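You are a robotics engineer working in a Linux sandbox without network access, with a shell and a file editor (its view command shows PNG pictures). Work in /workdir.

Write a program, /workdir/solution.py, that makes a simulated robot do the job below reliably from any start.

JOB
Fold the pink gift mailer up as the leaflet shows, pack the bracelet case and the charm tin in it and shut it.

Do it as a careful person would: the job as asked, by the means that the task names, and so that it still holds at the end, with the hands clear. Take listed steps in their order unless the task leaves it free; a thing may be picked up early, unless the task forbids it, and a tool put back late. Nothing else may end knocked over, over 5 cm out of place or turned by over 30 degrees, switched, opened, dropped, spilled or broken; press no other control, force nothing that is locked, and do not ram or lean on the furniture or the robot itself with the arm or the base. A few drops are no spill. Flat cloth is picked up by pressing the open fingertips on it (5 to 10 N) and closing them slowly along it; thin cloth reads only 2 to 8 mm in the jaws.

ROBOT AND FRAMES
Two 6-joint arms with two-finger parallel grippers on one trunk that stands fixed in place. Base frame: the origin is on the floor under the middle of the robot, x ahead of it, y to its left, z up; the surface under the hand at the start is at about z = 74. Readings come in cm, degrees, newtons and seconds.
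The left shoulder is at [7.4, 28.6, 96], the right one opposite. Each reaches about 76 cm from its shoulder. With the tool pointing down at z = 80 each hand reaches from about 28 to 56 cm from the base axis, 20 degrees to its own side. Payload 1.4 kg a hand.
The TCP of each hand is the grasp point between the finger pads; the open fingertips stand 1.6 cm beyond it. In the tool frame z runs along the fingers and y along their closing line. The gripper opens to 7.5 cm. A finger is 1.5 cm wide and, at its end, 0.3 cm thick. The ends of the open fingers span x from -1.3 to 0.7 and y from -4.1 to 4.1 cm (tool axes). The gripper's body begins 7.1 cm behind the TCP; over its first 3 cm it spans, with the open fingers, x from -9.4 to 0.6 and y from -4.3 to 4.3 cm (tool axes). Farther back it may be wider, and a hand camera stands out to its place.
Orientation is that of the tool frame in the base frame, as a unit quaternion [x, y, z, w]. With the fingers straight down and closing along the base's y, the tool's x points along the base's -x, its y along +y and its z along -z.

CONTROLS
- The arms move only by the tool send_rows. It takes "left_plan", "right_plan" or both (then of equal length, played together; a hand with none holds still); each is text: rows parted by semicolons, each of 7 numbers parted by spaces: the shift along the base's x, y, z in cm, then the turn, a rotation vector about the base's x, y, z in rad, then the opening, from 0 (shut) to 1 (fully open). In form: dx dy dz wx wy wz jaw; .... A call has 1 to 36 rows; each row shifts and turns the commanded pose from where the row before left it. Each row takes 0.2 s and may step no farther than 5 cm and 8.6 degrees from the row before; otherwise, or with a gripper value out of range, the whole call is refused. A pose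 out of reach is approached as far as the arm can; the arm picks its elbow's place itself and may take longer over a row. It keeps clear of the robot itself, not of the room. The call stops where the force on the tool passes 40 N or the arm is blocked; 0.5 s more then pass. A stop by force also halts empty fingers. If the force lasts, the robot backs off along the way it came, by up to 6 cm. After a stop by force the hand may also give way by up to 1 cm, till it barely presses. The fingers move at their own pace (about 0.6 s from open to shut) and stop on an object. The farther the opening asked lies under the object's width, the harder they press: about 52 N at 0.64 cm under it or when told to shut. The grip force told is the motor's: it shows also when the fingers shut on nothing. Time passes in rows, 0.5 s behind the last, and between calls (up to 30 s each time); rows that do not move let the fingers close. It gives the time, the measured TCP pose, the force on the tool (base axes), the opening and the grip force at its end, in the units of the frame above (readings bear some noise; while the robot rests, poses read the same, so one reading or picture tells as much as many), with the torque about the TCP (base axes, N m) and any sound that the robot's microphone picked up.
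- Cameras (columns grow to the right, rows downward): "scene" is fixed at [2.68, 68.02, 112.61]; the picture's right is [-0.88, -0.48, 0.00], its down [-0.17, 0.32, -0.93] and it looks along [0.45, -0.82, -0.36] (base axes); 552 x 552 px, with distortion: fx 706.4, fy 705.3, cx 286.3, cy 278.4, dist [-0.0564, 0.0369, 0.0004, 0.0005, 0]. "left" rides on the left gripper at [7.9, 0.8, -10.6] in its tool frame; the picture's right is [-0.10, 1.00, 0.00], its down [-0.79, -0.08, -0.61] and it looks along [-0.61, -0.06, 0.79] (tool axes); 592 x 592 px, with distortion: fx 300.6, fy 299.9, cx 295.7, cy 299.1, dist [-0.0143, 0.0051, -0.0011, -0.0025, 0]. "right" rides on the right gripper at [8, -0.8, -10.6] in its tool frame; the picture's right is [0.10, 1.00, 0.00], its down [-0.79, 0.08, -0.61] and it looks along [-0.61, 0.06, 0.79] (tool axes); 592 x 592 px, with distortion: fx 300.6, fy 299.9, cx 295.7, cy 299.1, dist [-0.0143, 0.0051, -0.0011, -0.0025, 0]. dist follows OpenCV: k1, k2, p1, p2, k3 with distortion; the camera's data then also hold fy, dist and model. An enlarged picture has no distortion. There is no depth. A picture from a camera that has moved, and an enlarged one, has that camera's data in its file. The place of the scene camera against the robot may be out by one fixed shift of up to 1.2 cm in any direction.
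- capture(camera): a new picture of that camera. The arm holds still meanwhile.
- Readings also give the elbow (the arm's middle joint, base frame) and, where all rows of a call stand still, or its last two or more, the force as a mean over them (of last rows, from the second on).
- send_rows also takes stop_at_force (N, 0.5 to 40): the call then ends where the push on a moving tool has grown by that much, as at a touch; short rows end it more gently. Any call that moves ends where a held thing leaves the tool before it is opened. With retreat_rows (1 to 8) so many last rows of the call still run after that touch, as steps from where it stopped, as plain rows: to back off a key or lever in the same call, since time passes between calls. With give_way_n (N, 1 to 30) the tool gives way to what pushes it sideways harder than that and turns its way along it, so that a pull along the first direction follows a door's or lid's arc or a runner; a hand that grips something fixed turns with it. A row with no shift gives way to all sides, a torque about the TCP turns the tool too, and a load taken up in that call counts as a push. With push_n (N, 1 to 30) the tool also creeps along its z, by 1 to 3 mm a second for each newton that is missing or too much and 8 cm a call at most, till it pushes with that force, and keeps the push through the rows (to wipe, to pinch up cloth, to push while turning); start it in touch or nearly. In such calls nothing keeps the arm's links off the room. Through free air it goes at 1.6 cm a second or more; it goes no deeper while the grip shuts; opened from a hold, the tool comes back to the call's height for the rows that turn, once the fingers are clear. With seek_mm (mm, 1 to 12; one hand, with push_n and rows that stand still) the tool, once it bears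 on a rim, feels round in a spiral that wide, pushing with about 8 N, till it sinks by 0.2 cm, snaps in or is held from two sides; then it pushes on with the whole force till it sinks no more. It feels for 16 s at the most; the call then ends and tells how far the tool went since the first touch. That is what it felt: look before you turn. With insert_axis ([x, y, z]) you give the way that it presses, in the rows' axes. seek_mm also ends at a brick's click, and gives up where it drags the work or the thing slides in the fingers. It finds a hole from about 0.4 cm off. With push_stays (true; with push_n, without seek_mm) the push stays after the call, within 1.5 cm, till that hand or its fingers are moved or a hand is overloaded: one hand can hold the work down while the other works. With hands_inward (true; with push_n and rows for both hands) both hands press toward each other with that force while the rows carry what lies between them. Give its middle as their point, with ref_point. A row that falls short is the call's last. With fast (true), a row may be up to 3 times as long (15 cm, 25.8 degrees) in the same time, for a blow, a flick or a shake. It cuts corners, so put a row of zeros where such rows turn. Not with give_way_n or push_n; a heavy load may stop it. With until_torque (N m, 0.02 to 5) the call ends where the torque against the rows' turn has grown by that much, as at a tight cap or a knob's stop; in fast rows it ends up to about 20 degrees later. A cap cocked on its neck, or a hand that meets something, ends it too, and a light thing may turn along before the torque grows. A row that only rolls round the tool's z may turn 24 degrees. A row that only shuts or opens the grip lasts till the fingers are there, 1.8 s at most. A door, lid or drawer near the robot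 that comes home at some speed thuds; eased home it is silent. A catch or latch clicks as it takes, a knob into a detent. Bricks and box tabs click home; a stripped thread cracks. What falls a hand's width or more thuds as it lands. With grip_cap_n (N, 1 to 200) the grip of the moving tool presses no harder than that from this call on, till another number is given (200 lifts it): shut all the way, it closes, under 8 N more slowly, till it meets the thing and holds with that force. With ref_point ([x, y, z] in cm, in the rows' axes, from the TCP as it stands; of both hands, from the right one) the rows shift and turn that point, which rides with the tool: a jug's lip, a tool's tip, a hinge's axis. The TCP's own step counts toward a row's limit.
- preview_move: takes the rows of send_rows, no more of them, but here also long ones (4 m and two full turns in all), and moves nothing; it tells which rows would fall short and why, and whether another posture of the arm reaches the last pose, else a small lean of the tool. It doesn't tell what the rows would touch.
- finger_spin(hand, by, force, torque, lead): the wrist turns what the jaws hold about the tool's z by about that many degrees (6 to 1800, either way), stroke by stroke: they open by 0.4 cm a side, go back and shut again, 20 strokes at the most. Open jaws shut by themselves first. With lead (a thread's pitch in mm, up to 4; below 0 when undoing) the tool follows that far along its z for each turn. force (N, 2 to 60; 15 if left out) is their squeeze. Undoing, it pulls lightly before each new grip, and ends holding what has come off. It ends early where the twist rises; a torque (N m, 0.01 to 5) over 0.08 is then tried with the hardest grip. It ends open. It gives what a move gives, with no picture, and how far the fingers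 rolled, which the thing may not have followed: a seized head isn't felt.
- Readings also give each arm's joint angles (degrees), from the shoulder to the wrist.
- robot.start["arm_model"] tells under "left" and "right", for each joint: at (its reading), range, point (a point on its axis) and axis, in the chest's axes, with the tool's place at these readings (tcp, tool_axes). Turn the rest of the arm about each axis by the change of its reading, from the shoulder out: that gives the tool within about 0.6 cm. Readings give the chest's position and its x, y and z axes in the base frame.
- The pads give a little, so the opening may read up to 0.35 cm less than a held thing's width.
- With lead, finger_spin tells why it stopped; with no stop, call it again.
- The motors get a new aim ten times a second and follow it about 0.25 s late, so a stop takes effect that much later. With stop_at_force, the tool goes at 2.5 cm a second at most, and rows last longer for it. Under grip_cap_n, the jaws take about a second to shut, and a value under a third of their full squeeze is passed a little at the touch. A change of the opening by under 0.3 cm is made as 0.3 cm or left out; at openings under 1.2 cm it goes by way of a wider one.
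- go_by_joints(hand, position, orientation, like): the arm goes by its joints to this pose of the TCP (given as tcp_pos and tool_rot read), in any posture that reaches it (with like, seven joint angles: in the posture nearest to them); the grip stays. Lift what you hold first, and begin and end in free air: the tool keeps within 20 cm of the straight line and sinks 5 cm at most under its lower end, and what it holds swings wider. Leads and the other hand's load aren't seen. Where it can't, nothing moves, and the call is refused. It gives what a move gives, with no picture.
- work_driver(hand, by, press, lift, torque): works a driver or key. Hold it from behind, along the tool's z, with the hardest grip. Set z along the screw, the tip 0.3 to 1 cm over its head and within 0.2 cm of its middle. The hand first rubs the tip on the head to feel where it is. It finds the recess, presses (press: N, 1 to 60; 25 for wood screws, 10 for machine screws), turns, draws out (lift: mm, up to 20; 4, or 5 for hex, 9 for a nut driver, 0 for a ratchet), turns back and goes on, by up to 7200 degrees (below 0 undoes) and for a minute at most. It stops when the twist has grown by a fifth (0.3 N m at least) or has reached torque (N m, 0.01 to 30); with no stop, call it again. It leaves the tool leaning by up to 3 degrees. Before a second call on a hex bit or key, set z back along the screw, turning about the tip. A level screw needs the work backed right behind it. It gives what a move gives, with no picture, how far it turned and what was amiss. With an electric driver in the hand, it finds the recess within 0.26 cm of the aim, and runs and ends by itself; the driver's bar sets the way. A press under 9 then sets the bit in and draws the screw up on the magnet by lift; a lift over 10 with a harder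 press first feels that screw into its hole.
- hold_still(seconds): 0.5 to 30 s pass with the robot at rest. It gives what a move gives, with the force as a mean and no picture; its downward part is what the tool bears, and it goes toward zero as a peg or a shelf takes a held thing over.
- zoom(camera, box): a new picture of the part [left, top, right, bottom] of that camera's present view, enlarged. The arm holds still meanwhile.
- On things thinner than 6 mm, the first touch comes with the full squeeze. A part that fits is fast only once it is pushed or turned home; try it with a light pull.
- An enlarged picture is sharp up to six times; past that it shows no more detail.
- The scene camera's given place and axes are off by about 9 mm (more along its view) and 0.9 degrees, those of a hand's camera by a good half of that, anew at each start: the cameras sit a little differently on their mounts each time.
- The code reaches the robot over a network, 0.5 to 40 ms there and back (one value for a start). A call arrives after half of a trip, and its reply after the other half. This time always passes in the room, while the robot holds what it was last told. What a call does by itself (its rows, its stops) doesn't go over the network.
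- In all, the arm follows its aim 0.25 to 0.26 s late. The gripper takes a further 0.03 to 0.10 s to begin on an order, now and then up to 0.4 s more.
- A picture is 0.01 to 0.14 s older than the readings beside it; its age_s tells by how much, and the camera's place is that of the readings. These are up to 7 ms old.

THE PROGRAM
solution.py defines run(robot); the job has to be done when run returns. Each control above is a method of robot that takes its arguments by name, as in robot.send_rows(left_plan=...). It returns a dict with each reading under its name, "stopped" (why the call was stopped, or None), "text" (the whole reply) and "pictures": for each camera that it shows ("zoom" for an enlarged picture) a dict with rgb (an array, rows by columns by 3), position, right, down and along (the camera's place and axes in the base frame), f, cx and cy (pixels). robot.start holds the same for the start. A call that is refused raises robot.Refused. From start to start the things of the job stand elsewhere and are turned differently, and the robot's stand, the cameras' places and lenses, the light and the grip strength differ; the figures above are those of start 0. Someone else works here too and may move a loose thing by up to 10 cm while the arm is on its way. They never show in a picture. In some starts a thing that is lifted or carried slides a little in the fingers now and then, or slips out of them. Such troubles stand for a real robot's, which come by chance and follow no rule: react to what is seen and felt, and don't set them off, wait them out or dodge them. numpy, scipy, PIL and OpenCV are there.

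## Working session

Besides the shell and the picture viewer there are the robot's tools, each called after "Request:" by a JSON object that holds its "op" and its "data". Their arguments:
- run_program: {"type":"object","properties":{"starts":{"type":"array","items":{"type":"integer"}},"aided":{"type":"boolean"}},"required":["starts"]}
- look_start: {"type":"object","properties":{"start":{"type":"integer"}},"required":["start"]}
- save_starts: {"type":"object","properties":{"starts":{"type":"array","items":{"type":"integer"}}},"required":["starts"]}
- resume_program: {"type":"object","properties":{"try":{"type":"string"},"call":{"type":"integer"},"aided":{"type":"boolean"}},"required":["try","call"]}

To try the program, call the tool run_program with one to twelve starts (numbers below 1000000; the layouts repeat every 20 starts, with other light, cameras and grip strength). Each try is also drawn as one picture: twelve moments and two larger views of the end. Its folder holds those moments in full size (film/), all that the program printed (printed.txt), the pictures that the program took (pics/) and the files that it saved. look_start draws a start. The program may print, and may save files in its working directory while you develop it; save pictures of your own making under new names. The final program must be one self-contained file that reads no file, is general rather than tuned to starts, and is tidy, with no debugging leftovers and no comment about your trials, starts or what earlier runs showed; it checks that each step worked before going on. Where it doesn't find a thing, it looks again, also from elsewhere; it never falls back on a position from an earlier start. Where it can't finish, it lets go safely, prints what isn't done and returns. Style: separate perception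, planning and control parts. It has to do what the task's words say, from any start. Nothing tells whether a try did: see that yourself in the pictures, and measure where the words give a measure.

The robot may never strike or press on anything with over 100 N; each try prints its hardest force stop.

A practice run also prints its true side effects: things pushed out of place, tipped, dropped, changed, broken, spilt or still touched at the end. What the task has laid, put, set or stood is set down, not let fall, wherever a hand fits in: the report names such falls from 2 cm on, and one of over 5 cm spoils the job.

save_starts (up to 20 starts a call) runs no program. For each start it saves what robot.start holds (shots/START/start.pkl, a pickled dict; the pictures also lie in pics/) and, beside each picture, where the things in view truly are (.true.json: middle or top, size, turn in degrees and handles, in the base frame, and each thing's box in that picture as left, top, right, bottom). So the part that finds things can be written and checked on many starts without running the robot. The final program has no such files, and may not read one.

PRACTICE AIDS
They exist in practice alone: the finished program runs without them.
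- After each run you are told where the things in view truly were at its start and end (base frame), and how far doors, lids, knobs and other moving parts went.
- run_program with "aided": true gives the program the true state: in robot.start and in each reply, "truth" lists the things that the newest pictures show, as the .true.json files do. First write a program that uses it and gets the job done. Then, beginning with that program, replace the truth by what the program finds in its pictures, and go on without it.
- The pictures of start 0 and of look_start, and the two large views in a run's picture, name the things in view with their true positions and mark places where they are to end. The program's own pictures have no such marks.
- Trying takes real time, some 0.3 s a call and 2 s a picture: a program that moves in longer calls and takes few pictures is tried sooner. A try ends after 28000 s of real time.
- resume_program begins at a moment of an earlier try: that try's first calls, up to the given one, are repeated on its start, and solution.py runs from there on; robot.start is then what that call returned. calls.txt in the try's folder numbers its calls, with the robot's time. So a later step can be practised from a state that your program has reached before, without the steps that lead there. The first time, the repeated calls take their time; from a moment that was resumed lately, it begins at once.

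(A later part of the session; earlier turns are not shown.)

View /tmp/a.png

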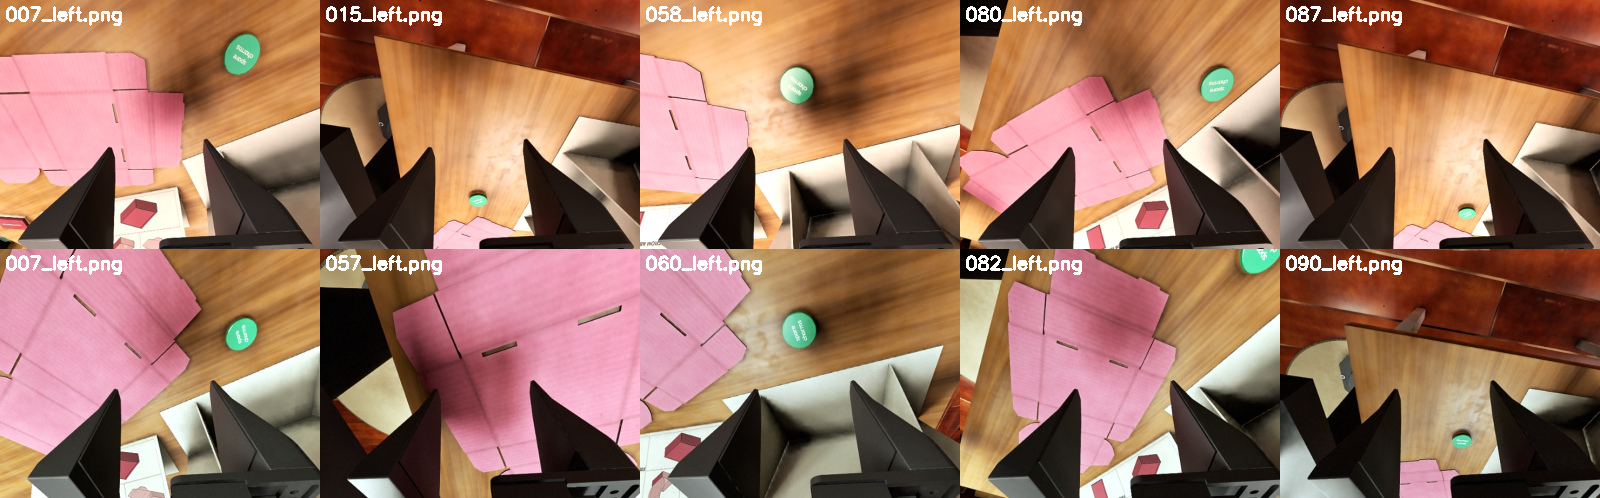

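Request:
{"op": "run_program", "data": {"starts": [201,202,207,210,211,212,213,214], "aided": true}}

```text
start 201: the program ran to its end; ended at 1413 s after 773 calls; force stops 0; side effects: none; picture: runs/091_start201/film.png
truly, at the start (base frame, cm): pink gift mailer middle [43.4, 15.3, 74.1], turned -151.0 degrees; bracelet case middle [40.1, -24.5, 74.9], turned -21.0 degrees; pink gift mailer inside top [43.5, 15.1, 74.3], turned -151.0 degrees; charm tin middle [55.4, 52.8, 74.8], turned -21.0 degrees; pink gift mailer inner wall middle [35.2, 30.0, 74.1], turned to -0.0 degrees (shut 90.0, open 0.0); pink gift mailer wall top middle [36.7, 27.2, 74.1], turned to -0.0 degrees (shut 90.0, open 0.0); pink gift mailer front wall middle [38.3, 24.5, 74.1], turned to -0.0 degrees (shut 90.0, open 0.0); pink gift mailer right lid wing middle [44.5, -8.0, 74.1], turned to 0.0 degrees (shut 90.0, open 0.0); pink gift mailer right front ear middle [28.4, 18.6, 74.1], turned to -0.0 degrees (shut 90.0, open 0.0); pink gift mailer left front ear middle [48.4, 29.8, 74.1], turned to -0.0 degrees (shut 90.0, open 0.0)
truly, at the end (base frame, cm): pink gift mailer middle [38.3, 5.1, 74.1], turned 179.0 degrees; pink gift mailer wall top middle [38.4, 12.5, 79.8], turned to 94.9 degrees (shut 90.0, open 0.0); pink gift mailer front wall middle [38.4, 12.8, 77.0], turned to 89.6 degrees (shut 90.0, open 0.0); pink gift mailer inner wall middle [38.4, 12.2, 77.0], turned to 85.5 degrees (shut 90.0, open 0.0); pink gift mailer lid flap middle [38.4, 11.7, 77.4], turned to 86.4 degrees (shut 90.0, open 0.0); pink gift mailer right side middle [29.6, 5.3, 77.0], turned to 89.8 degrees (shut 90.0, open 0.0); pink gift mailer right lid wing middle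 [30.1, 4.9, 77.7], turned to 90.2 degrees (shut 90.0, open 0.0); pink gift mailer lid middle [38.3, 4.4, 79.8], turned to 92.2 degrees (shut 90.0, open 0.0); pink gift mailer left lid wing middle [46.3, 4.6, 77.7], turned to 95.2 degrees (shut 90.0, open 0.0); pink gift mailer left side middle [47.0, 5.0, 77.0], turned to 89.8 degrees (shut 90.0, open 0.0); pink gift mailer right back ear middle [32.5, -2.1, 77.0], turned to 89.5 degrees (shut 90.0, open 0.0); pink gift mailer back wall middle [38.2, -2.6, 77.0], turned to 87.8 degrees (shut 90.0, open 0.0); pink gift mailer left back ear middle [43.9, -2.3, 77.0], turned to 89.5 degrees (shut 90.0, open 0.0)
truly, parts that move: pink gift mailer inner wall turns from 90 (shut) to 0 (open) degrees: -0 at the start, -0 to 109.5 on the way, 85.5 at the end; pink gift mailer wall top turns from 90 (shut) to 0 (open) degrees: -0 at the start, -0 to 94.9 on the way, 94.9 at the end; pink gift mailer front wall turns from 90 (shut) to 0 (open) degrees: -0 at the start, -0.2 to 90.8 on the way, 89.6 at the end; pink gift mailer right lid wing turns from 90 (shut) to 0 (open) degrees: 0 at the start, 0 to 152.6 on the way, 90.2 at the end; pink gift mailer right front ear turns from 90 (shut) to 0 (open) degrees: -0 at the start, -25.3 to 162.7 on the way, 89.6 at the end; pink gift mailer left front ear turns from 90 (shut) to 0 (open) degrees: -0 at the start, -10.3 to 169.2 on the way, 89.6 at the end; pink gift mailer right side turns from 90 (shut) to 0 (open) degrees: -0 at the start, -0.3 to 145.4 on the way, 89.8 at the end; pink gift mailer left side turns from 90 (shut) to 0 (open) degrees: -0 at the start, -0 to 139.6 on the way, 89.8 at the end

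start 202: the program ran to its end; ended at 1658 s after 975 calls; force stops 0; side effects: none; picture: runs/091_start202/film.png
truly, at the start (base frame, cm): pink gift mailer middle [33.1, -1.0, 74.1], turned -155.0 degrees; bracelet case middle [47.1, -41.9, 74.9], turned -172.0 degrees; pink gift mailer inside top [33.2, -1.2, 74.3], turned -155.0 degrees; charm tin middle [32.8, 29.1, 74.8], turned -162.0 degrees; pink gift mailer wall top middle [27.3, 11.4, 74.2], turned to -0.0 degrees (shut 90.0, open 0.0); pink gift mailer front wall middle [28.7, 8.5, 74.1], turned to 0.0 degrees (shut 90.0, open 0.0); pink gift mailer inner wall middle [26.0, 14.2, 74.2], turned to -0.0 degrees (shut 90.0, open 0.0); pink gift mailer left front ear middle [39.2, 13.1, 74.2], turned to -0.0 degrees (shut 90.0, open 0.0); pink gift mailer right back ear middle [27.1, -15.2, 74.1], turned to 0.0 degrees (shut 90.0, open 0.0); pink gift mailer back wall middle [37.6, -10.6, 74.1], turned to 0.0 degrees (shut 90.0, open 0.0); pink gift mailer right lid wing middle [32.6, -24.3, 74.2], turned to 0.0 degrees (shut 90.0, open 0.0); pink gift mailer right side middle [22.7, -5.9, 74.1], turned to 0.0 degrees (shut 90.0, open 0.0); pink gift mailer left side middle [43.6, 3.9, 74.1], turned to -0.0 degrees (shut 90.0, open 0.0); pink gift mailer right front ear middle [18.4, 3.3, 74.1], turned to -0.0 degrees (shut 90.0, open 0.0); pink gift mailer lid middle [41.9, -19.6, 74.2], turned to 0.0 degrees (shut 90.0, open 0.0); pink gift mailer left back ear middle [47.9, -5.4, 74.1], turned to 0.0 degrees (shut 90.0, open 0.0)
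truly, at the end (base frame, cm): pink gift mailer middle [39.9, 6.5, 74.1], turned 180.0 degrees; pink gift mailer inside top [39.9, 6.4, 74.3], turned 180.0 degrees; pink gift mailer wall top middle [40.0, 13.9, 79.8], turned to 94.6 degrees (shut 90.0, open 0.0); pink gift mailer front wall middle [40.0, 14.2, 77.0], turned to 89.6 degrees (shut 90.0, open 0.0); pink gift mailer inner wall middle [40.0, 13.6, 77.0], turned to 85.7 degrees (shut 90.0, open 0.0); pink gift mailer lid flap middle [40.0, 13.1, 77.3], turned to 85.9 degrees (shut 90.0, open 0.0); pink gift mailer right side middle [31.3, 6.6, 77.0], turned to 89.8 degrees (shut 90.0, open 0.0); pink gift mailer right lid wing middle [31.9, 6.2, 77.6], turned to 95.2 degrees (shut 90.0, open 0.0); pink gift mailer lid middle [39.9, 5.8, 79.8], turned to 92.9 degrees (shut 90.0, open 0.0); folding leaflet middle [65.1, 29.0, 87.3], turned 90.0 degrees; pink gift mailer left lid wing middle [47.9, 6.1, 77.6], turned to 95.1 degrees (shut 90.0, open 0.0); pink gift mailer left side middle [48.6, 6.5, 77.0], turned to 89.8 degrees (shut 90.0, open 0.0); pink gift mailer right back ear middle [34.2, -0.8, 77.0], turned to 89.5 degrees (shut 90.0, open 0.0); mailer leaflet middle [65.1, -19.0, 87.3], turned -87.0 degrees; pink gift mailer back wall middle [39.9, -1.2, 77.0], turned to 87.8 degrees (shut 90.0, open 0.0); pink gift mailer left back ear middle [45.6, -0.8, 77.0], turned to 89.5 degrees (shut 90.0, open 0.0)
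truly, parts that move: pink gift mailer wall top turns from 90 (shut) to 0 (open) degrees: -0 at the start, -0 to 96.2 on the way, 94.6 at the end; pink gift mailer front wall turns from 90 (shut) to 0 (open) degrees: 0 at the start, -0.2 to 90.5 on the way, 89.6 at the end; pink gift mailer inner wall turns from 90 (shut) to 0 (open) degrees: -0 at the start, -0.8 to 106.6 on the way, 85.7 at the end; pink gift mailer left front ear turns from 90 (shut) to 0 (open) degrees: -0 at the start, -9.9 to 150.2 on the way, 89.6 at the end; pink gift mailer right back ear turns from 90 (shut) to 0 (open) degrees: 0 at the start, -24.5 to 167.1 on the way, 89.5 at the end; pink gift mailer back wall turns from 90 (shut) to 0 (open) degrees: 0 at the start, -1.5 to 90.5 on the way, 87.8 at the end; pink gift mailer right lid wing turns from 90 (shut) to 0 (open) degrees: 0 at the start, 0 to 161.4 on the way, 95.2 at the end; pink gift mailer right side turns from 90 (shut) to 0 (open) degrees: 0 at the start, 0 to 145.2 on the way, 89.8 at the end

start 207: the program ran to its end; ended at 1530 s after 885 calls; force stops 0; side effects: none; picture: runs/091_start207/film.png
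truly, at the start (base frame, cm): pink gift mailer middle [35.2, -0.4, 74.1], turned 179.0 degrees; bracelet case middle [34.2, -41.2, 74.9], turned -102.0 degrees; pink gift mailer inside top [35.2, -0.6, 74.3], turned 179.0 degrees; charm tin middle [48.4, 16.8, 74.8], turned 94.0 degrees; pink gift mailer lid middle [34.8, -20.9, 74.1], turned to 0.0 degrees (shut 90.0, open 0.0); pink gift mailer right lid wing middle [24.4, -21.1, 74.1], turned to 0.0 degrees (shut 90.0, open 0.0); pink gift mailer lid flap middle [34.6, -30.5, 74.1], turned to 0.0 degrees (shut 90.0, open 0.0); pink gift mailer back wall middle [35.0, -10.9, 74.1], turned to -0.0 degrees (shut 90.0, open 0.0); pink gift mailer left lid wing middle [45.2, -21.5, 74.1], turned to 0.0 degrees (shut 90.0, open 0.0); pink gift mailer right back ear middle [23.5, -10.4, 74.1], turned to 0.0 degrees (shut 90.0, open 0.0); pink gift mailer left back ear middle [46.5, -10.9, 74.1], turned to 0.0 degrees (shut 90.0, open 0.0); pink gift mailer right side middle [23.7, -0.2, 74.1], turned to -0.0 degrees (shut 90.0, open 0.0); pink gift mailer left side middle [46.7, -0.7, 74.1], turned to -0.0 degrees (shut 90.0, open 0.0); mailer leaflet middle [67.3, -10.3, 87.3], turned -90.0 degrees; pink gift mailer front wall middle [35.4, 10.1, 74.1], turned to -0.0 degrees (shut 90.0, open 0.0); pink gift mailer inner wall middle [35.6, 16.4, 74.1], turned to -0.0 degrees (shut 90.0, open 0.0)
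truly, at the end (base frame, cm): pink gift mailer middle [40.7, 6.3, 74.1], turned 179.0 degrees; pink gift mailer inside top [40.7, 6.1, 74.3], turned 179.0 degrees; charm tin middle [36.3, 6.7, 75.1], turned 50.0 degrees; pink gift mailer wall top middle [40.9, 13.7, 79.8], turned to 92.2 degrees (shut 90.0, open 0.0); pink gift mailer front wall middle [40.9, 14.0, 77.0], turned to 89.5 degrees (shut 90.0, open 0.0); pink gift mailer inner wall middle [40.9, 13.3, 77.0], turned to 88.1 degrees (shut 90.0, open 0.0); pink gift mailer lid flap middle [40.9, 12.9, 77.2], turned to 85.8 degrees (shut 90.0, open 0.0); pink gift mailer left front ear middle [46.6, 13.5, 77.0], turned to 89.6 degrees (shut 90.0, open 0.0); pink gift mailer right side middle [32.1, 6.5, 77.0], turned to 89.5 degrees (shut 90.0, open 0.0); pink gift mailer right lid wing middle [32.7, 6.1, 77.6], turned to 94.7 degrees (shut 90.0, open 0.0); pink gift mailer lid middle [40.7, 5.6, 79.7], turned to 93.0 degrees (shut 90.0, open 0.0); folding leaflet middle [65.1, 34.0, 87.3], turned 90.0 degrees; pink gift mailer right back ear middle [34.8, -0.9, 77.0], turned to 89.5 degrees (shut 90.0, open 0.0); pink gift mailer left lid wing middle [48.8, 5.7, 77.6], turned to 93.8 degrees (shut 90.0, open 0.0); pink gift mailer left side middle [49.4, 6.1, 77.0], turned to 89.5 degrees (shut 90.0, open 0.0); pink gift mailer back wall middle [40.5, -1.4, 77.0], turned to 87.8 degrees (shut 90.0, open 0.0)
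truly, parts that move: pink gift mailer lid turns from 90 (shut) to 0 (open) degrees: 0 at the start, -0.8 to 93 on the way, 93 at the end; pink gift mailer right lid wing turns from 90 (shut) to 0 (open) degrees: 0 at the start, 0 to 159.8 on the way, 94.7 at the end; pink gift mailer lid flap turns from 90 (shut) to 0 (open) degrees: 0 at the start, 0 to 112.6 on the way, 85.8 at the end; pink gift mailer back wall turns from 90 (shut) to 0 (open) degrees: -0 at the start, -1.4 to 90.5 on the way, 87.8 at the end; pink gift mailer left lid wing turns from 90 (shut) to 0 (open) degrees: 0 at the start, 0 to 159.9 on the way, 93.8 at the end; pink gift mailer right back ear turns from 90 (shut) to 0 (open) degrees: 0 at the start, -2.5 to 166.4 on the way, 89.5 at the end; pink gift mailer left back ear turns from 90 (shut) to 0 (open) degrees: 0 at the start, -4.6 to 168.6 on the way, 89.4 at the end; pink gift mailer right side turns from 90 (shut) to 0 (open) degrees: -0 at the start, -0.1 to 135.7 on the way, 89.5 at the end

start 210: the program ran to its end; ended at 2060 s after 1207 calls; force stops 0; side effects: none; picture: runs/091_start210/film.png
truly, at the start (base frame, cm): pink gift mailer middle [32.3, 10.9, 74.1], turned 173.0 degrees; bracelet case middle [34.4, -29.5, 74.9], turned -153.0 degrees; pink gift mailer inside top [32.2, 10.7, 74.3], turned 173.0 degrees; charm tin middle [32.4, 39.2, 74.8], turned 90.0 degrees; pink gift mailer lid middle [29.9, -9.5, 74.1], turned to 0.0 degrees (shut 90.0, open 0.0); pink gift mailer left lid wing middle [40.2, -11.0, 74.1], turned to 0.0 degrees (shut 90.0, open 0.0); pink gift mailer back wall middle [31.1, 0.4, 74.1], turned to -0.0 degrees (shut 90.0, open 0.0); pink gift mailer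 lid flap middle [28.8, -19.0, 74.1], turned to 0.0 degrees (shut 90.0, open 0.0); pink gift mailer left back ear middle [42.5, -0.6, 74.1], turned to 0.0 degrees (shut 90.0, open 0.0); pink gift mailer right lid wing middle [19.6, -8.7, 74.1], turned to 0.0 degrees (shut 90.0, open 0.0); pink gift mailer wall top middle [33.8, 24.5, 74.1], turned to -0.0 degrees (shut 90.0, open 0.0); pink gift mailer inner wall middle [34.2, 27.6, 74.1], turned to -0.0 degrees (shut 90.0, open 0.0); pink gift mailer front wall middle [33.5, 21.3, 74.1], turned to -0.0 degrees (shut 90.0, open 0.0); pink gift mailer right front ear middle [22.0, 22.4, 74.1], turned to -0.0 degrees (shut 90.0, open 0.0); pink gift mailer right back ear middle [19.7, 2.0, 74.1], turned to 0.0 degrees (shut 90.0, open 0.0); pink gift mailer left side middle [43.7, 9.5, 74.1], turned to -0.0 degrees (shut 90.0, open 0.0)
truly, at the end (base frame, cm): pink gift mailer middle [38.9, 22.5, 74.1], turned 176.0 degrees; bracelet case middle [43.0, 23.8, 75.2], turned -85.0 degrees; pink gift mailer inside top [38.8, 22.3, 74.3], turned 176.0 degrees; charm tin middle [35.7, 23.2, 75.1], turned 64.0 degrees; pink gift mailer lid flap middle [38.3, 15.0, 94.8], turned to 13.0 degrees (shut 90.0, open 0.0); pink gift mailer lid middle [38.1, 12.6, 85.6], turned to 50.2 degrees (shut 90.0, open 0.0); pink gift mailer left lid wing middle [46.3, 14.2, 85.5], turned to 93.5 degrees (shut 90.0, open 0.0); pink gift mailer right lid wing middle [30.3, 15.4, 85.5], turned to 95.8 degrees (shut 90.0, open 0.0); pink gift mailer wall top middle [39.4, 29.8, 79.9], turned to 79.9 degrees (shut 90.0, open 0.0); pink gift mailer inner wall middle [39.4, 29.4, 77.2], turned to 99.2 degrees (shut 90.0, open 0.0); pink gift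 mailer front wall middle [39.4, 30.1, 77.0], turned to 89.6 degrees (shut 90.0, open 0.0); pink gift mailer left side middle [47.4, 21.8, 77.0], turned to 91.3 degrees (shut 90.0, open 0.0); pink gift mailer right side middle [30.3, 23.1, 77.0], turned to 91.3 degrees (shut 90.0, open 0.0); pink gift mailer left back ear middle [43.9, 14.7, 76.9], turned to 89.3 degrees (shut 90.0, open 0.0); pink gift mailer right back ear middle [32.7, 15.5, 76.9], turned to 89.4 degrees (shut 90.0, open 0.0); pink gift mailer back wall middle [38.2, 13.0, 76.4], turned to 51.0 degrees (shut 90.0, open 0.0)
truly, parts that move: pink gift mailer lid turns from 90 (shut) to 0 (open) degrees: 0 at the start, -1 to 84.1 on the way, 50.2 at the end; pink gift mailer left lid wing turns from 90 (shut) to 0 (open) degrees: 0 at the start, 0 to 157.9 on the way, 93.5 at the end; pink gift mailer back wall turns from 90 (shut) to 0 (open) degrees: -0 at the start, -2 to 90.5 on the way, 51 at the end; pink gift mailer lid flap turns from 90 (shut) to 0 (open) degrees: 0 at the start, 0 to 115.6 on the way, 13 at the end; pink gift mailer left back ear turns from 90 (shut) to 0 (open) degrees: 0 at the start, -3.8 to 169.8 on the way, 89.3 at the end; pink gift mailer right lid wing turns from 90 (shut) to 0 (open) degrees: 0 at the start, 0 to 161.4 on the way, 95.8 at the end; pink gift mailer wall top turns from 90 (shut) to 0 (open) degrees: -0 at the start, -0 to 90.7 on the way, 79.9 at the end; pink gift mailer inner wall turns from 90 (shut) to 0 (open) degrees: -0 at the start, -0.8 to 122 on the way, 99.2 at the end
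Could not fold the far wing: the bracelet case is not to be seen.
Backing off: the left hand cannot reach along its path.
Backing off: the left hand cannot reach along its path.

start 211: the program ran to its end; ended at 2012 s after 1185 calls; force stops 0; side effects: none; picture: runs/091_start211/film.png
truly, at the start (base frame, cm): pink gift mailer middle [32.3, -1.7, 74.1], turned 168.0 degrees; bracelet case middle [36.0, -46.5, 74.9], turned 1.0 degrees; pink gift mailer inside top [32.3, -1.9, 74.3], turned 168.0 degrees; charm tin middle [25.7, 30.0, 74.8], turned -16.0 degrees; pink gift mailer lid middle [28.1, -21.8, 74.1], turned to 0.0 degrees (shut 90.0, open 0.0); pink gift mailer left lid wing middle [38.2, -24.3, 74.1], turned to 0.0 degrees (shut 90.0, open 0.0); pink gift mailer right front ear middle [23.1, 10.7, 74.1], turned to -0.0 degrees (shut 90.0, open 0.0); pink gift mailer back wall middle [30.2, -12.0, 74.1], turned to -0.0 degrees (shut 90.0, open 0.0); pink gift mailer left back ear middle [41.5, -14.1, 74.1], turned to 0.0 degrees (shut 90.0, open 0.0); pink gift mailer lid flap middle [26.2, -31.2, 74.1], turned to 0.0 degrees (shut 90.0, open 0.0); pink gift mailer front wall middle [34.4, 8.6, 74.1], turned to -0.0 degrees (shut 90.0, open 0.0); pink gift mailer right side middle [21.0, 0.6, 74.1], turned to -0.0 degrees (shut 90.0, open 0.0); pink gift mailer wall top middle [35.1, 11.7, 74.1], turned to -0.0 degrees (shut 90.0, open 0.0); pink gift mailer inner wall middle [35.7, 14.8, 74.1], turned to -0.0 degrees (shut 90.0, open 0.0); pink gift mailer right lid wing middle [17.9, -20.0, 74.1], turned to 0.0 degrees (shut 90.0, open 0.0); mailer leaflet middle [59.0, -23.9, 87.3], turned -96.0 degrees
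truly, at the end (base frame, cm): pink gift mailer middle [38.2, 7.7, 74.1], turned -178.0 degrees; pink gift mailer lid middle [38.3, 7.0, 80.1], turned to 90.2 degrees (shut 90.0, open 0.0); pink gift mailer wall top middle [37.9, 15.1, 79.8], turned to 93.4 degrees (shut 90.0, open 0.0); pink gift mailer lid flap middle [38.0, 14.3, 77.9], turned to 88.5 degrees (shut 90.0, open 0.0); pink gift mailer inner wall middle [38.0, 14.7, 77.0], turned to 86.9 degrees (shut 90.0, open 0.0); pink gift mailer right lid wing middle [30.4, 7.1, 77.9], turned to 97.7 degrees (shut 90.0, open 0.0); pink gift mailer front wall middle [37.9, 15.4, 77.0], turned to 89.5 degrees (shut 90.0, open 0.0); pink gift mailer left lid wing middle [46.2, 7.8, 77.9], turned to 95.6 degrees (shut 90.0, open 0.0); pink gift mailer right front ear middle [32.2, 14.8, 77.0], turned to 89.6 degrees (shut 90.0, open 0.0); pink gift mailer right side middle [29.6, 7.4, 77.0], turned to 89.6 degrees (shut 90.0, open 0.0); pink gift mailer left side middle [46.9, 8.1, 77.0], turned to 89.0 degrees (shut 90.0, open 0.0); pink gift mailer back wall middle [38.6, 0.0, 77.0], turned to 87.9 degrees (shut 90.0, open 0.0); pink gift mailer right back ear middle [32.8, 0.3, 77.0], turned to 92.2 degrees (shut 90.0, open 0.0); pink gift mailer left back ear middle [44.3, 0.7, 77.0], turned to 91.9 degrees (shut 90.0, open 0.0); pink gift mailer left front ear middle [49.5, 16.0, 77.0], turned to -80.0 degrees (shut 90.0, open 0.0); folding leaflet middle [61.9, 24.2, 87.3], turned 92.0 degrees
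truly, parts that move: pink gift mailer lid turns from 90 (shut) to 0 (open) degrees: 0 at the start, -0.7 to 90.2 on the way, 90.2 at the end; pink gift mailer left lid wing turns from 90 (shut) to 0 (open) degrees: 0 at the start, -0.1 to 165 on the way, 95.6 at the end; pink gift mailer right front ear turns from 90 (shut) to 0 (open) degrees: -0 at the start, -4.6 to 160.8 on the way, 89.6 at the end; pink gift mailer back wall turns from 90 (shut) to 0 (open) degrees: -0 at the start, -1.6 to 90.6 on the way, 87.9 at the end; pink gift mailer left back ear turns from 90 (shut) to 0 (open) degrees: 0 at the start, -17 to 169.9 on the way, 91.9 at the end; pink gift mailer lid flap turns from 90 (shut) to 0 (open) degrees: 0 at the start, 0 to 116 on the way, 88.5 at the end; pink gift mailer front wall turns from 90 (shut) to 0 (open) degrees: -0 at the start, -0.2 to 90.6 on the way, 89.5 at the end; pink gift mailer right side turns from 90 (shut) to 0 (open) degrees: -0 at the start, -0 to 136.6 on the way, 89.6 at the end
Could not shut the lid: the mailer is not where it was seen.

start 212: the program ran to its end; ended at 1354 s after 748 calls; force stops 0; side effects: none; picture: runs/091_start212/film.png
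truly, at the start (base frame, cm): pink gift mailer middle [45.3, 4.5, 74.1], turned 160.0 degrees; bracelet case middle [61.5, -47.0, 74.9], turned 59.0 degrees; pink gift mailer inside top [45.2, 4.3, 74.3], turned 160.0 degrees; charm tin middle [42.8, 44.7, 74.8], turned 98.0 degrees; pink gift mailer right side middle [34.4, 8.4, 74.1], turned to -0.0 degrees (shut 90.0, open 0.0); pink gift mailer right front ear middle [37.9, 18.0, 74.1], turned to -0.0 degrees (shut 90.0, open 0.0); pink gift mailer right back ear middle [31.0, -1.3, 74.1], turned to 0.0 degrees (shut 90.0, open 0.0); pink gift mailer front wall middle [48.8, 14.4, 74.1], turned to -0.0 degrees (shut 90.0, open 0.0); pink gift mailer lid flap middle [35.2, -23.8, 74.1], turned to 0.0 degrees (shut 90.0, open 0.0); pink gift mailer wall top middle [49.9, 17.4, 74.1], turned to -0.0 degrees (shut 90.0, open 0.0); pink gift mailer inner wall middle [50.9, 20.4, 74.1], turned to -0.0 degrees (shut 90.0, open 0.0); pink gift mailer back wall middle [41.8, -5.4, 74.1], turned to -0.0 degrees (shut 90.0, open 0.0); pink gift mailer right lid wing middle [28.5, -11.7, 74.1], turned to 0.0 degrees (shut 90.0, open 0.0); pink gift mailer left lid wing middle [48.1, -18.6, 74.1], turned to 0.0 degrees (shut 90.0, open 0.0); pink gift mailer left side middle [56.1, 0.6, 74.1], turned to -0.0 degrees (shut 90.0, open 0.0); pink gift mailer left front ear middle [59.6, 10.3, 74.1], turned to -0.0 degrees (shut 90.0, open 0.0)
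truly, at the end (base frame, cm): pink gift mailer middle [43.1, 6.7, 74.1], turned -180.0 degrees; pink gift mailer inside top [43.1, 6.5, 74.3], turned -180.0 degrees; pink gift mailer wall top middle [43.0, 14.0, 79.8], turned to 91.2 degrees (shut 90.0, open 0.0); pink gift mailer front wall middle [43.0, 14.4, 77.0], turned to 89.5 degrees (shut 90.0, open 0.0); pink gift mailer inner wall middle [43.0, 13.7, 77.0], turned to 89.1 degrees (shut 90.0, open 0.0); pink gift mailer lid flap middle [43.0, 13.2, 77.5], turned to 86.7 degrees (shut 90.0, open 0.0); pink gift mailer left front ear middle [48.8, 14.1, 77.0], turned to 89.6 degrees (shut 90.0, open 0.0); pink gift mailer right side middle [34.4, 6.6, 77.0], turned to 89.3 degrees (shut 90.0, open 0.0); pink gift mailer right lid wing middle [35.1, 6.2, 77.7], turned to 96.7 degrees (shut 90.0, open 0.0); pink gift mailer lid middle [43.1, 6.0, 79.9], turned to 92.1 degrees (shut 90.0, open 0.0); pink gift mailer left lid wing middle [51.1, 6.4, 77.7], turned to 96.1 degrees (shut 90.0, open 0.0); pink gift mailer left side middle [51.8, 6.7, 77.0], turned to 89.3 degrees (shut 90.0, open 0.0); pink gift mailer right back ear middle [37.4, -0.7, 77.0], turned to 89.5 degrees (shut 90.0, open 0.0); pink gift mailer back wall middle [43.2, -1.1, 77.0], turned to 87.8 degrees (shut 90.0, open 0.0); pink gift mailer left back ear middle [48.9, -0.6, 77.0], turned to 89.5 degrees (shut 90.0, open 0.0)
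truly, parts that move: pink gift mailer right side turns from 90 (shut) to 0 (open) degrees: -0 at the start, -0.3 to 138.4 on the way, 89.3 at the end; pink gift mailer right front ear turns from 90 (shut) to 0 (open) degrees: -0 at the start, -7.5 to 159.3 on the way, 89.6 at the end; pink gift mailer right back ear turns from 90 (shut) to 0 (open) degrees: 0 at the start, -7.5 to 166.7 on the way, 89.5 at the end; pink gift mailer front wall turns from 90 (shut) to 0 (open) degrees: -0 at the start, -0.2 to 90.5 on the way, 89.5 at the end; pink gift mailer lid flap turns from 90 (shut) to 0 (open) degrees: 0 at the start, 0 to 115.2 on the way, 86.7 at the end; pink gift mailer wall top turns from 90 (shut) to 0 (open) degrees: -0 at the start, -0 to 91.4 on the way, 91.2 at the end; pink gift mailer inner wall turns from 90 (shut) to 0 (open) degrees: -0 at the start, -0 to 122.7 on the way, 89.1 at the end; pink gift mailer back wall turns from 90 (shut) to 0 (open) degrees: -0 at the start, -1.4 to 90.5 on the way, 87.8 at the end

start 213: the program ran to its end; ended at 1699 s after 995 calls; force stops 0; side effects: none; picture: runs/091_start213/film.png
truly, at the start (base frame, cm): pink gift mailer middle [36.3, -1.9, 74.1], turned -170.0 degrees; bracelet case middle [45.0, -59.0, 74.9], turned -133.0 degrees; pink gift mailer inside top [36.3, -2.1, 74.3], turned -170.0 degrees; charm tin middle [22.8, 24.7, 74.8], turned 17.0 degrees; pink gift mailer right front ear middle [23.2, 6.1, 74.1], turned to -0.0 degrees (shut 90.0, open 0.0); pink gift mailer front wall middle [34.4, 8.5, 74.1], turned to -0.0 degrees (shut 90.0, open 0.0); pink gift mailer wall top middle [33.9, 11.6, 74.1], turned to -0.0 degrees (shut 90.0, open 0.0);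 pink gift mailer right side middle [25.0, -3.9, 74.1], turned to -0.0 degrees (shut 90.0, open 0.0); pink gift mailer inner wall middle [33.3, 14.7, 74.1], turned to -0.0 degrees (shut 90.0, open 0.0); pink gift mailer left front ear middle [45.8, 10.3, 74.1], turned to -0.0 degrees (shut 90.0, open 0.0); pink gift mailer right back ear middle [26.8, -14.0, 74.1], turned to 0.0 degrees (shut 90.0, open 0.0); pink gift mailer left side middle [47.6, 0.2, 74.1], turned to -0.0 degrees (shut 90.0, open 0.0); pink gift mailer back wall middle [38.2, -12.3, 74.1], turned to -0.0 degrees (shut 90.0, open 0.0); pink gift mailer left back ear middle [49.5, -9.9, 74.1], turned to 0.0 degrees (shut 90.0, open 0.0); pink gift mailer right lid wing middle [29.8, -24.3, 74.1], turned to 0.0 degrees (shut 90.0, open 0.0); pink gift mailer lid flap middle [41.7, -31.5, 74.1], turned to 0.0 degrees (shut 90.0, open 0.0)
truly, at the end (base frame, cm): pink gift mailer middle [40.2, 6.4, 74.1], turned -177.0 degrees; pink gift mailer inside top [40.2, 6.2, 74.3], turned -177.0 degrees; pink gift mailer wall top middle [39.8, 13.7, 79.8], turned to 92.5 degrees (shut 90.0, open 0.0); pink gift mailer right front ear middle [34.1, 13.4, 77.0], turned to 89.6 degrees (shut 90.0, open 0.0); pink gift mailer front wall middle [39.8, 14.1, 77.0], turned to 89.6 degrees (shut 90.0, open 0.0); pink gift mailer inner wall middle [39.8, 13.4, 77.0], turned to 87.7 degrees (shut 90.0, open 0.0); pink gift mailer lid flap middle [39.8, 12.9, 77.2], turned to 85.8 degrees (shut 90.0, open 0.0); pink gift mailer left front ear middle [45.5, 14.0, 77.0], turned to 89.6 degrees (shut 90.0, open 0.0); pink gift mailer right side middle [31.5, 5.9, 77.0], turned to 89.5 degrees (shut 90.0, open 0.0);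 pink gift mailer right lid wing middle [32.2, 5.6, 77.6], turned to 94.6 degrees (shut 90.0, open 0.0); folding leaflet middle [60.1, 24.0, 87.3], turned 90.0 degrees; pink gift mailer lid middle [40.2, 5.7, 79.7], turned to 93.0 degrees (shut 90.0, open 0.0); pink gift mailer left lid wing middle [48.1, 6.4, 77.6], turned to 96.1 degrees (shut 90.0, open 0.0); mailer leaflet middle [64.9, -21.5, 87.3], turned -86.0 degrees; pink gift mailer left side middle [48.8, 6.8, 77.0], turned to 89.5 degrees (shut 90.0, open 0.0); pink gift mailer right back ear middle [34.8, -1.2, 77.0], turned to 89.7 degrees (shut 90.0, open 0.0)
truly, parts that move: pink gift mailer right front ear turns from 90 (shut) to 0 (open) degrees: -0 at the start, -20.4 to 166.2 on the way, 89.6 at the end; pink gift mailer front wall turns from 90 (shut) to 0 (open) degrees: -0 at the start, -0.2 to 90.7 on the way, 89.6 at the end; pink gift mailer wall top turns from 90 (shut) to 0 (open) degrees: -0 at the start, -0 to 92.7 on the way, 92.5 at the end; pink gift mailer right side turns from 90 (shut) to 0 (open) degrees: -0 at the start, -0 to 143.6 on the way, 89.5 at the end; pink gift mailer inner wall turns from 90 (shut) to 0 (open) degrees: -0 at the start, -0.7 to 123.1 on the way, 87.7 at the end; pink gift mailer left front ear turns from 90 (shut) to 0 (open) degrees: -0 at the start, -2.7 to 153.1 on the way, 89.6 at the end; pink gift mailer right back ear turns from 90 (shut) to 0 (open) degrees: 0 at the start, -20.4 to 166.2 on the way, 89.7 at the end; pink gift mailer left side turns from 90 (shut) to 0 (open) degrees: -0 at the start, -0 to 135.8 on the way, 89.5 at the end

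start 214: the program ran to its end; ended at 1533 s after 891 calls; force stops 0; side effects: none; picture: runs/091_start214/film.png
truly, at the start (base frame, cm): pink gift mailer middle [38.2, 3.9, 74.1], turned 177.0 degrees; bracelet case middle [41.8, -40.7, 74.9], turned 24.0 degrees; pink gift mailer inside top [38.2, 3.7, 74.3], turned 177.0 degrees; charm tin middle [38.3, 33.7, 74.8], turned -66.0 degrees; pink gift mailer right front ear middle [27.2, 14.6, 74.1], turned to -0.0 degrees (shut 90.0, open 0.0); pink gift mailer front wall middle [38.7, 14.4, 74.1], turned to -0.0 degrees (shut 90.0, open 0.0); pink gift mailer wall top middle [38.8, 17.6, 74.1], turned to -0.0 degrees (shut 90.0, open 0.0); pink gift mailer inner wall middle [38.9, 20.7, 74.1], turned to -0.0 degrees (shut 90.0, open 0.0); pink gift mailer right side middle [26.7, 4.4, 74.1], turned to -0.0 degrees (shut 90.0, open 0.0); pink gift mailer lid flap middle [36.8, -26.2, 74.1], turned to 0.0 degrees (shut 90.0, open 0.0); pink gift mailer left front ear middle [50.1, 13.6, 74.1], turned to -0.0 degrees (shut 90.0, open 0.0); pink gift mailer right back ear middle [26.2, -5.9, 74.1], turned to 0.0 degrees (shut 90.0, open 0.0); pink gift mailer left side middle [49.7, 3.3, 74.1], turned to -0.0 degrees (shut 90.0, open 0.0); pink gift mailer back wall middle [37.7, -6.7, 74.1], turned to -0.0 degrees (shut 90.0, open 0.0); pink gift mailer right lid wing middle [26.8, -16.5, 74.1], turned to 0.0 degrees (shut 90.0, open 0.0); pink gift mailer lid middle [37.2, -16.6, 74.1], turned to 0.0 degrees (shut 90.0, open 0.0)
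truly, at the end (base frame, cm): pink gift mailer middle [40.1, 6.3, 74.1], turned 178.0 degrees; pink gift mailer inside top [40.1, 6.1, 74.3], turned 178.0 degrees; pink gift mailer right front ear middle [34.7, 13.8, 77.0], turned to 89.6 degrees (shut 90.0, open 0.0); pink gift mailer wall top middle [40.4, 13.6, 79.8], turned to 94.9 degrees (shut 90.0, open 0.0); pink gift mailer front wall middle [40.4, 14.0, 77.0], turned to 89.6 degrees (shut 90.0, open 0.0); pink gift mailer inner wall middle [40.4, 13.3, 77.0], turned to 85.5 degrees (shut 90.0, open 0.0); pink gift mailer lid flap middle [40.4, 12.8, 77.3], turned to 86.0 degrees (shut 90.0, open 0.0); pink gift mailer left front ear middle [46.1, 13.4, 77.0], turned to 89.6 degrees (shut 90.0, open 0.0); pink gift mailer right side middle [31.5, 6.6, 77.0], turned to 89.8 degrees (shut 90.0, open 0.0); pink gift mailer right lid wing middle [32.2, 6.2, 77.6], turned to 96.5 degrees (shut 90.0, open 0.0); pink gift mailer lid middle [40.1, 5.6, 79.8], turned to 92.7 degrees (shut 90.0, open 0.0); folding leaflet middle [65.1, 39.0, 87.3], turned 90.0 degrees; pink gift mailer left lid wing middle [48.1, 5.6, 77.6], turned to 94.3 degrees (shut 90.0, open 0.0); pink gift mailer right back ear middle [34.1, -0.8, 77.0], turned to 89.5 degrees (shut 90.0, open 0.0); pink gift mailer left side middle [48.8, 5.9, 77.0], turned to 89.8 degrees (shut 90.0, open 0.0); pink gift mailer back wall middle [39.8, -1.5, 77.0], turned to 87.8 degrees (shut 90.0, open 0.0)
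truly, parts that move: pink gift mailer right front ear turns from 90 (shut) to 0 (open) degrees: -0 at the start, -19.2 to 165.4 on the way, 89.6 at the end; pink gift mailer front wall turns from 90 (shut) to 0 (open) degrees: -0 at the start, -0.2 to 90.5 on the way, 89.6 at the end; pink gift mailer wall top turns from 90 (shut) to 0 (open) degrees: -0 at the start, -0 to 97.1 on the way, 94.9 at the end; pink gift mailer inner wall turns from 90 (shut) to 0 (open) degrees: -0 at the start, -1 to 103.1 on the way, 85.5 at the end; pink gift mailer right side turns from 90 (shut) to 0 (open) degrees: -0 at the start, -0 to 143.2 on the way, 89.8 at the end; pink gift mailer lid flap turns from 90 (shut) to 0 (open) degrees: 0 at the start, 0 to 113.4 on the way, 86 at the end; pink gift mailer left front ear turns from 90 (shut) to 0 (open) degrees: -0 at the start, -14.6 to 151.6 on the way, 89.6 at the end; pink gift mailer right back ear turns from 90 (shut) to 0 (open) degrees: 0 at the start, -19.2 to 167.2 on the way, 89.5 at the end
```

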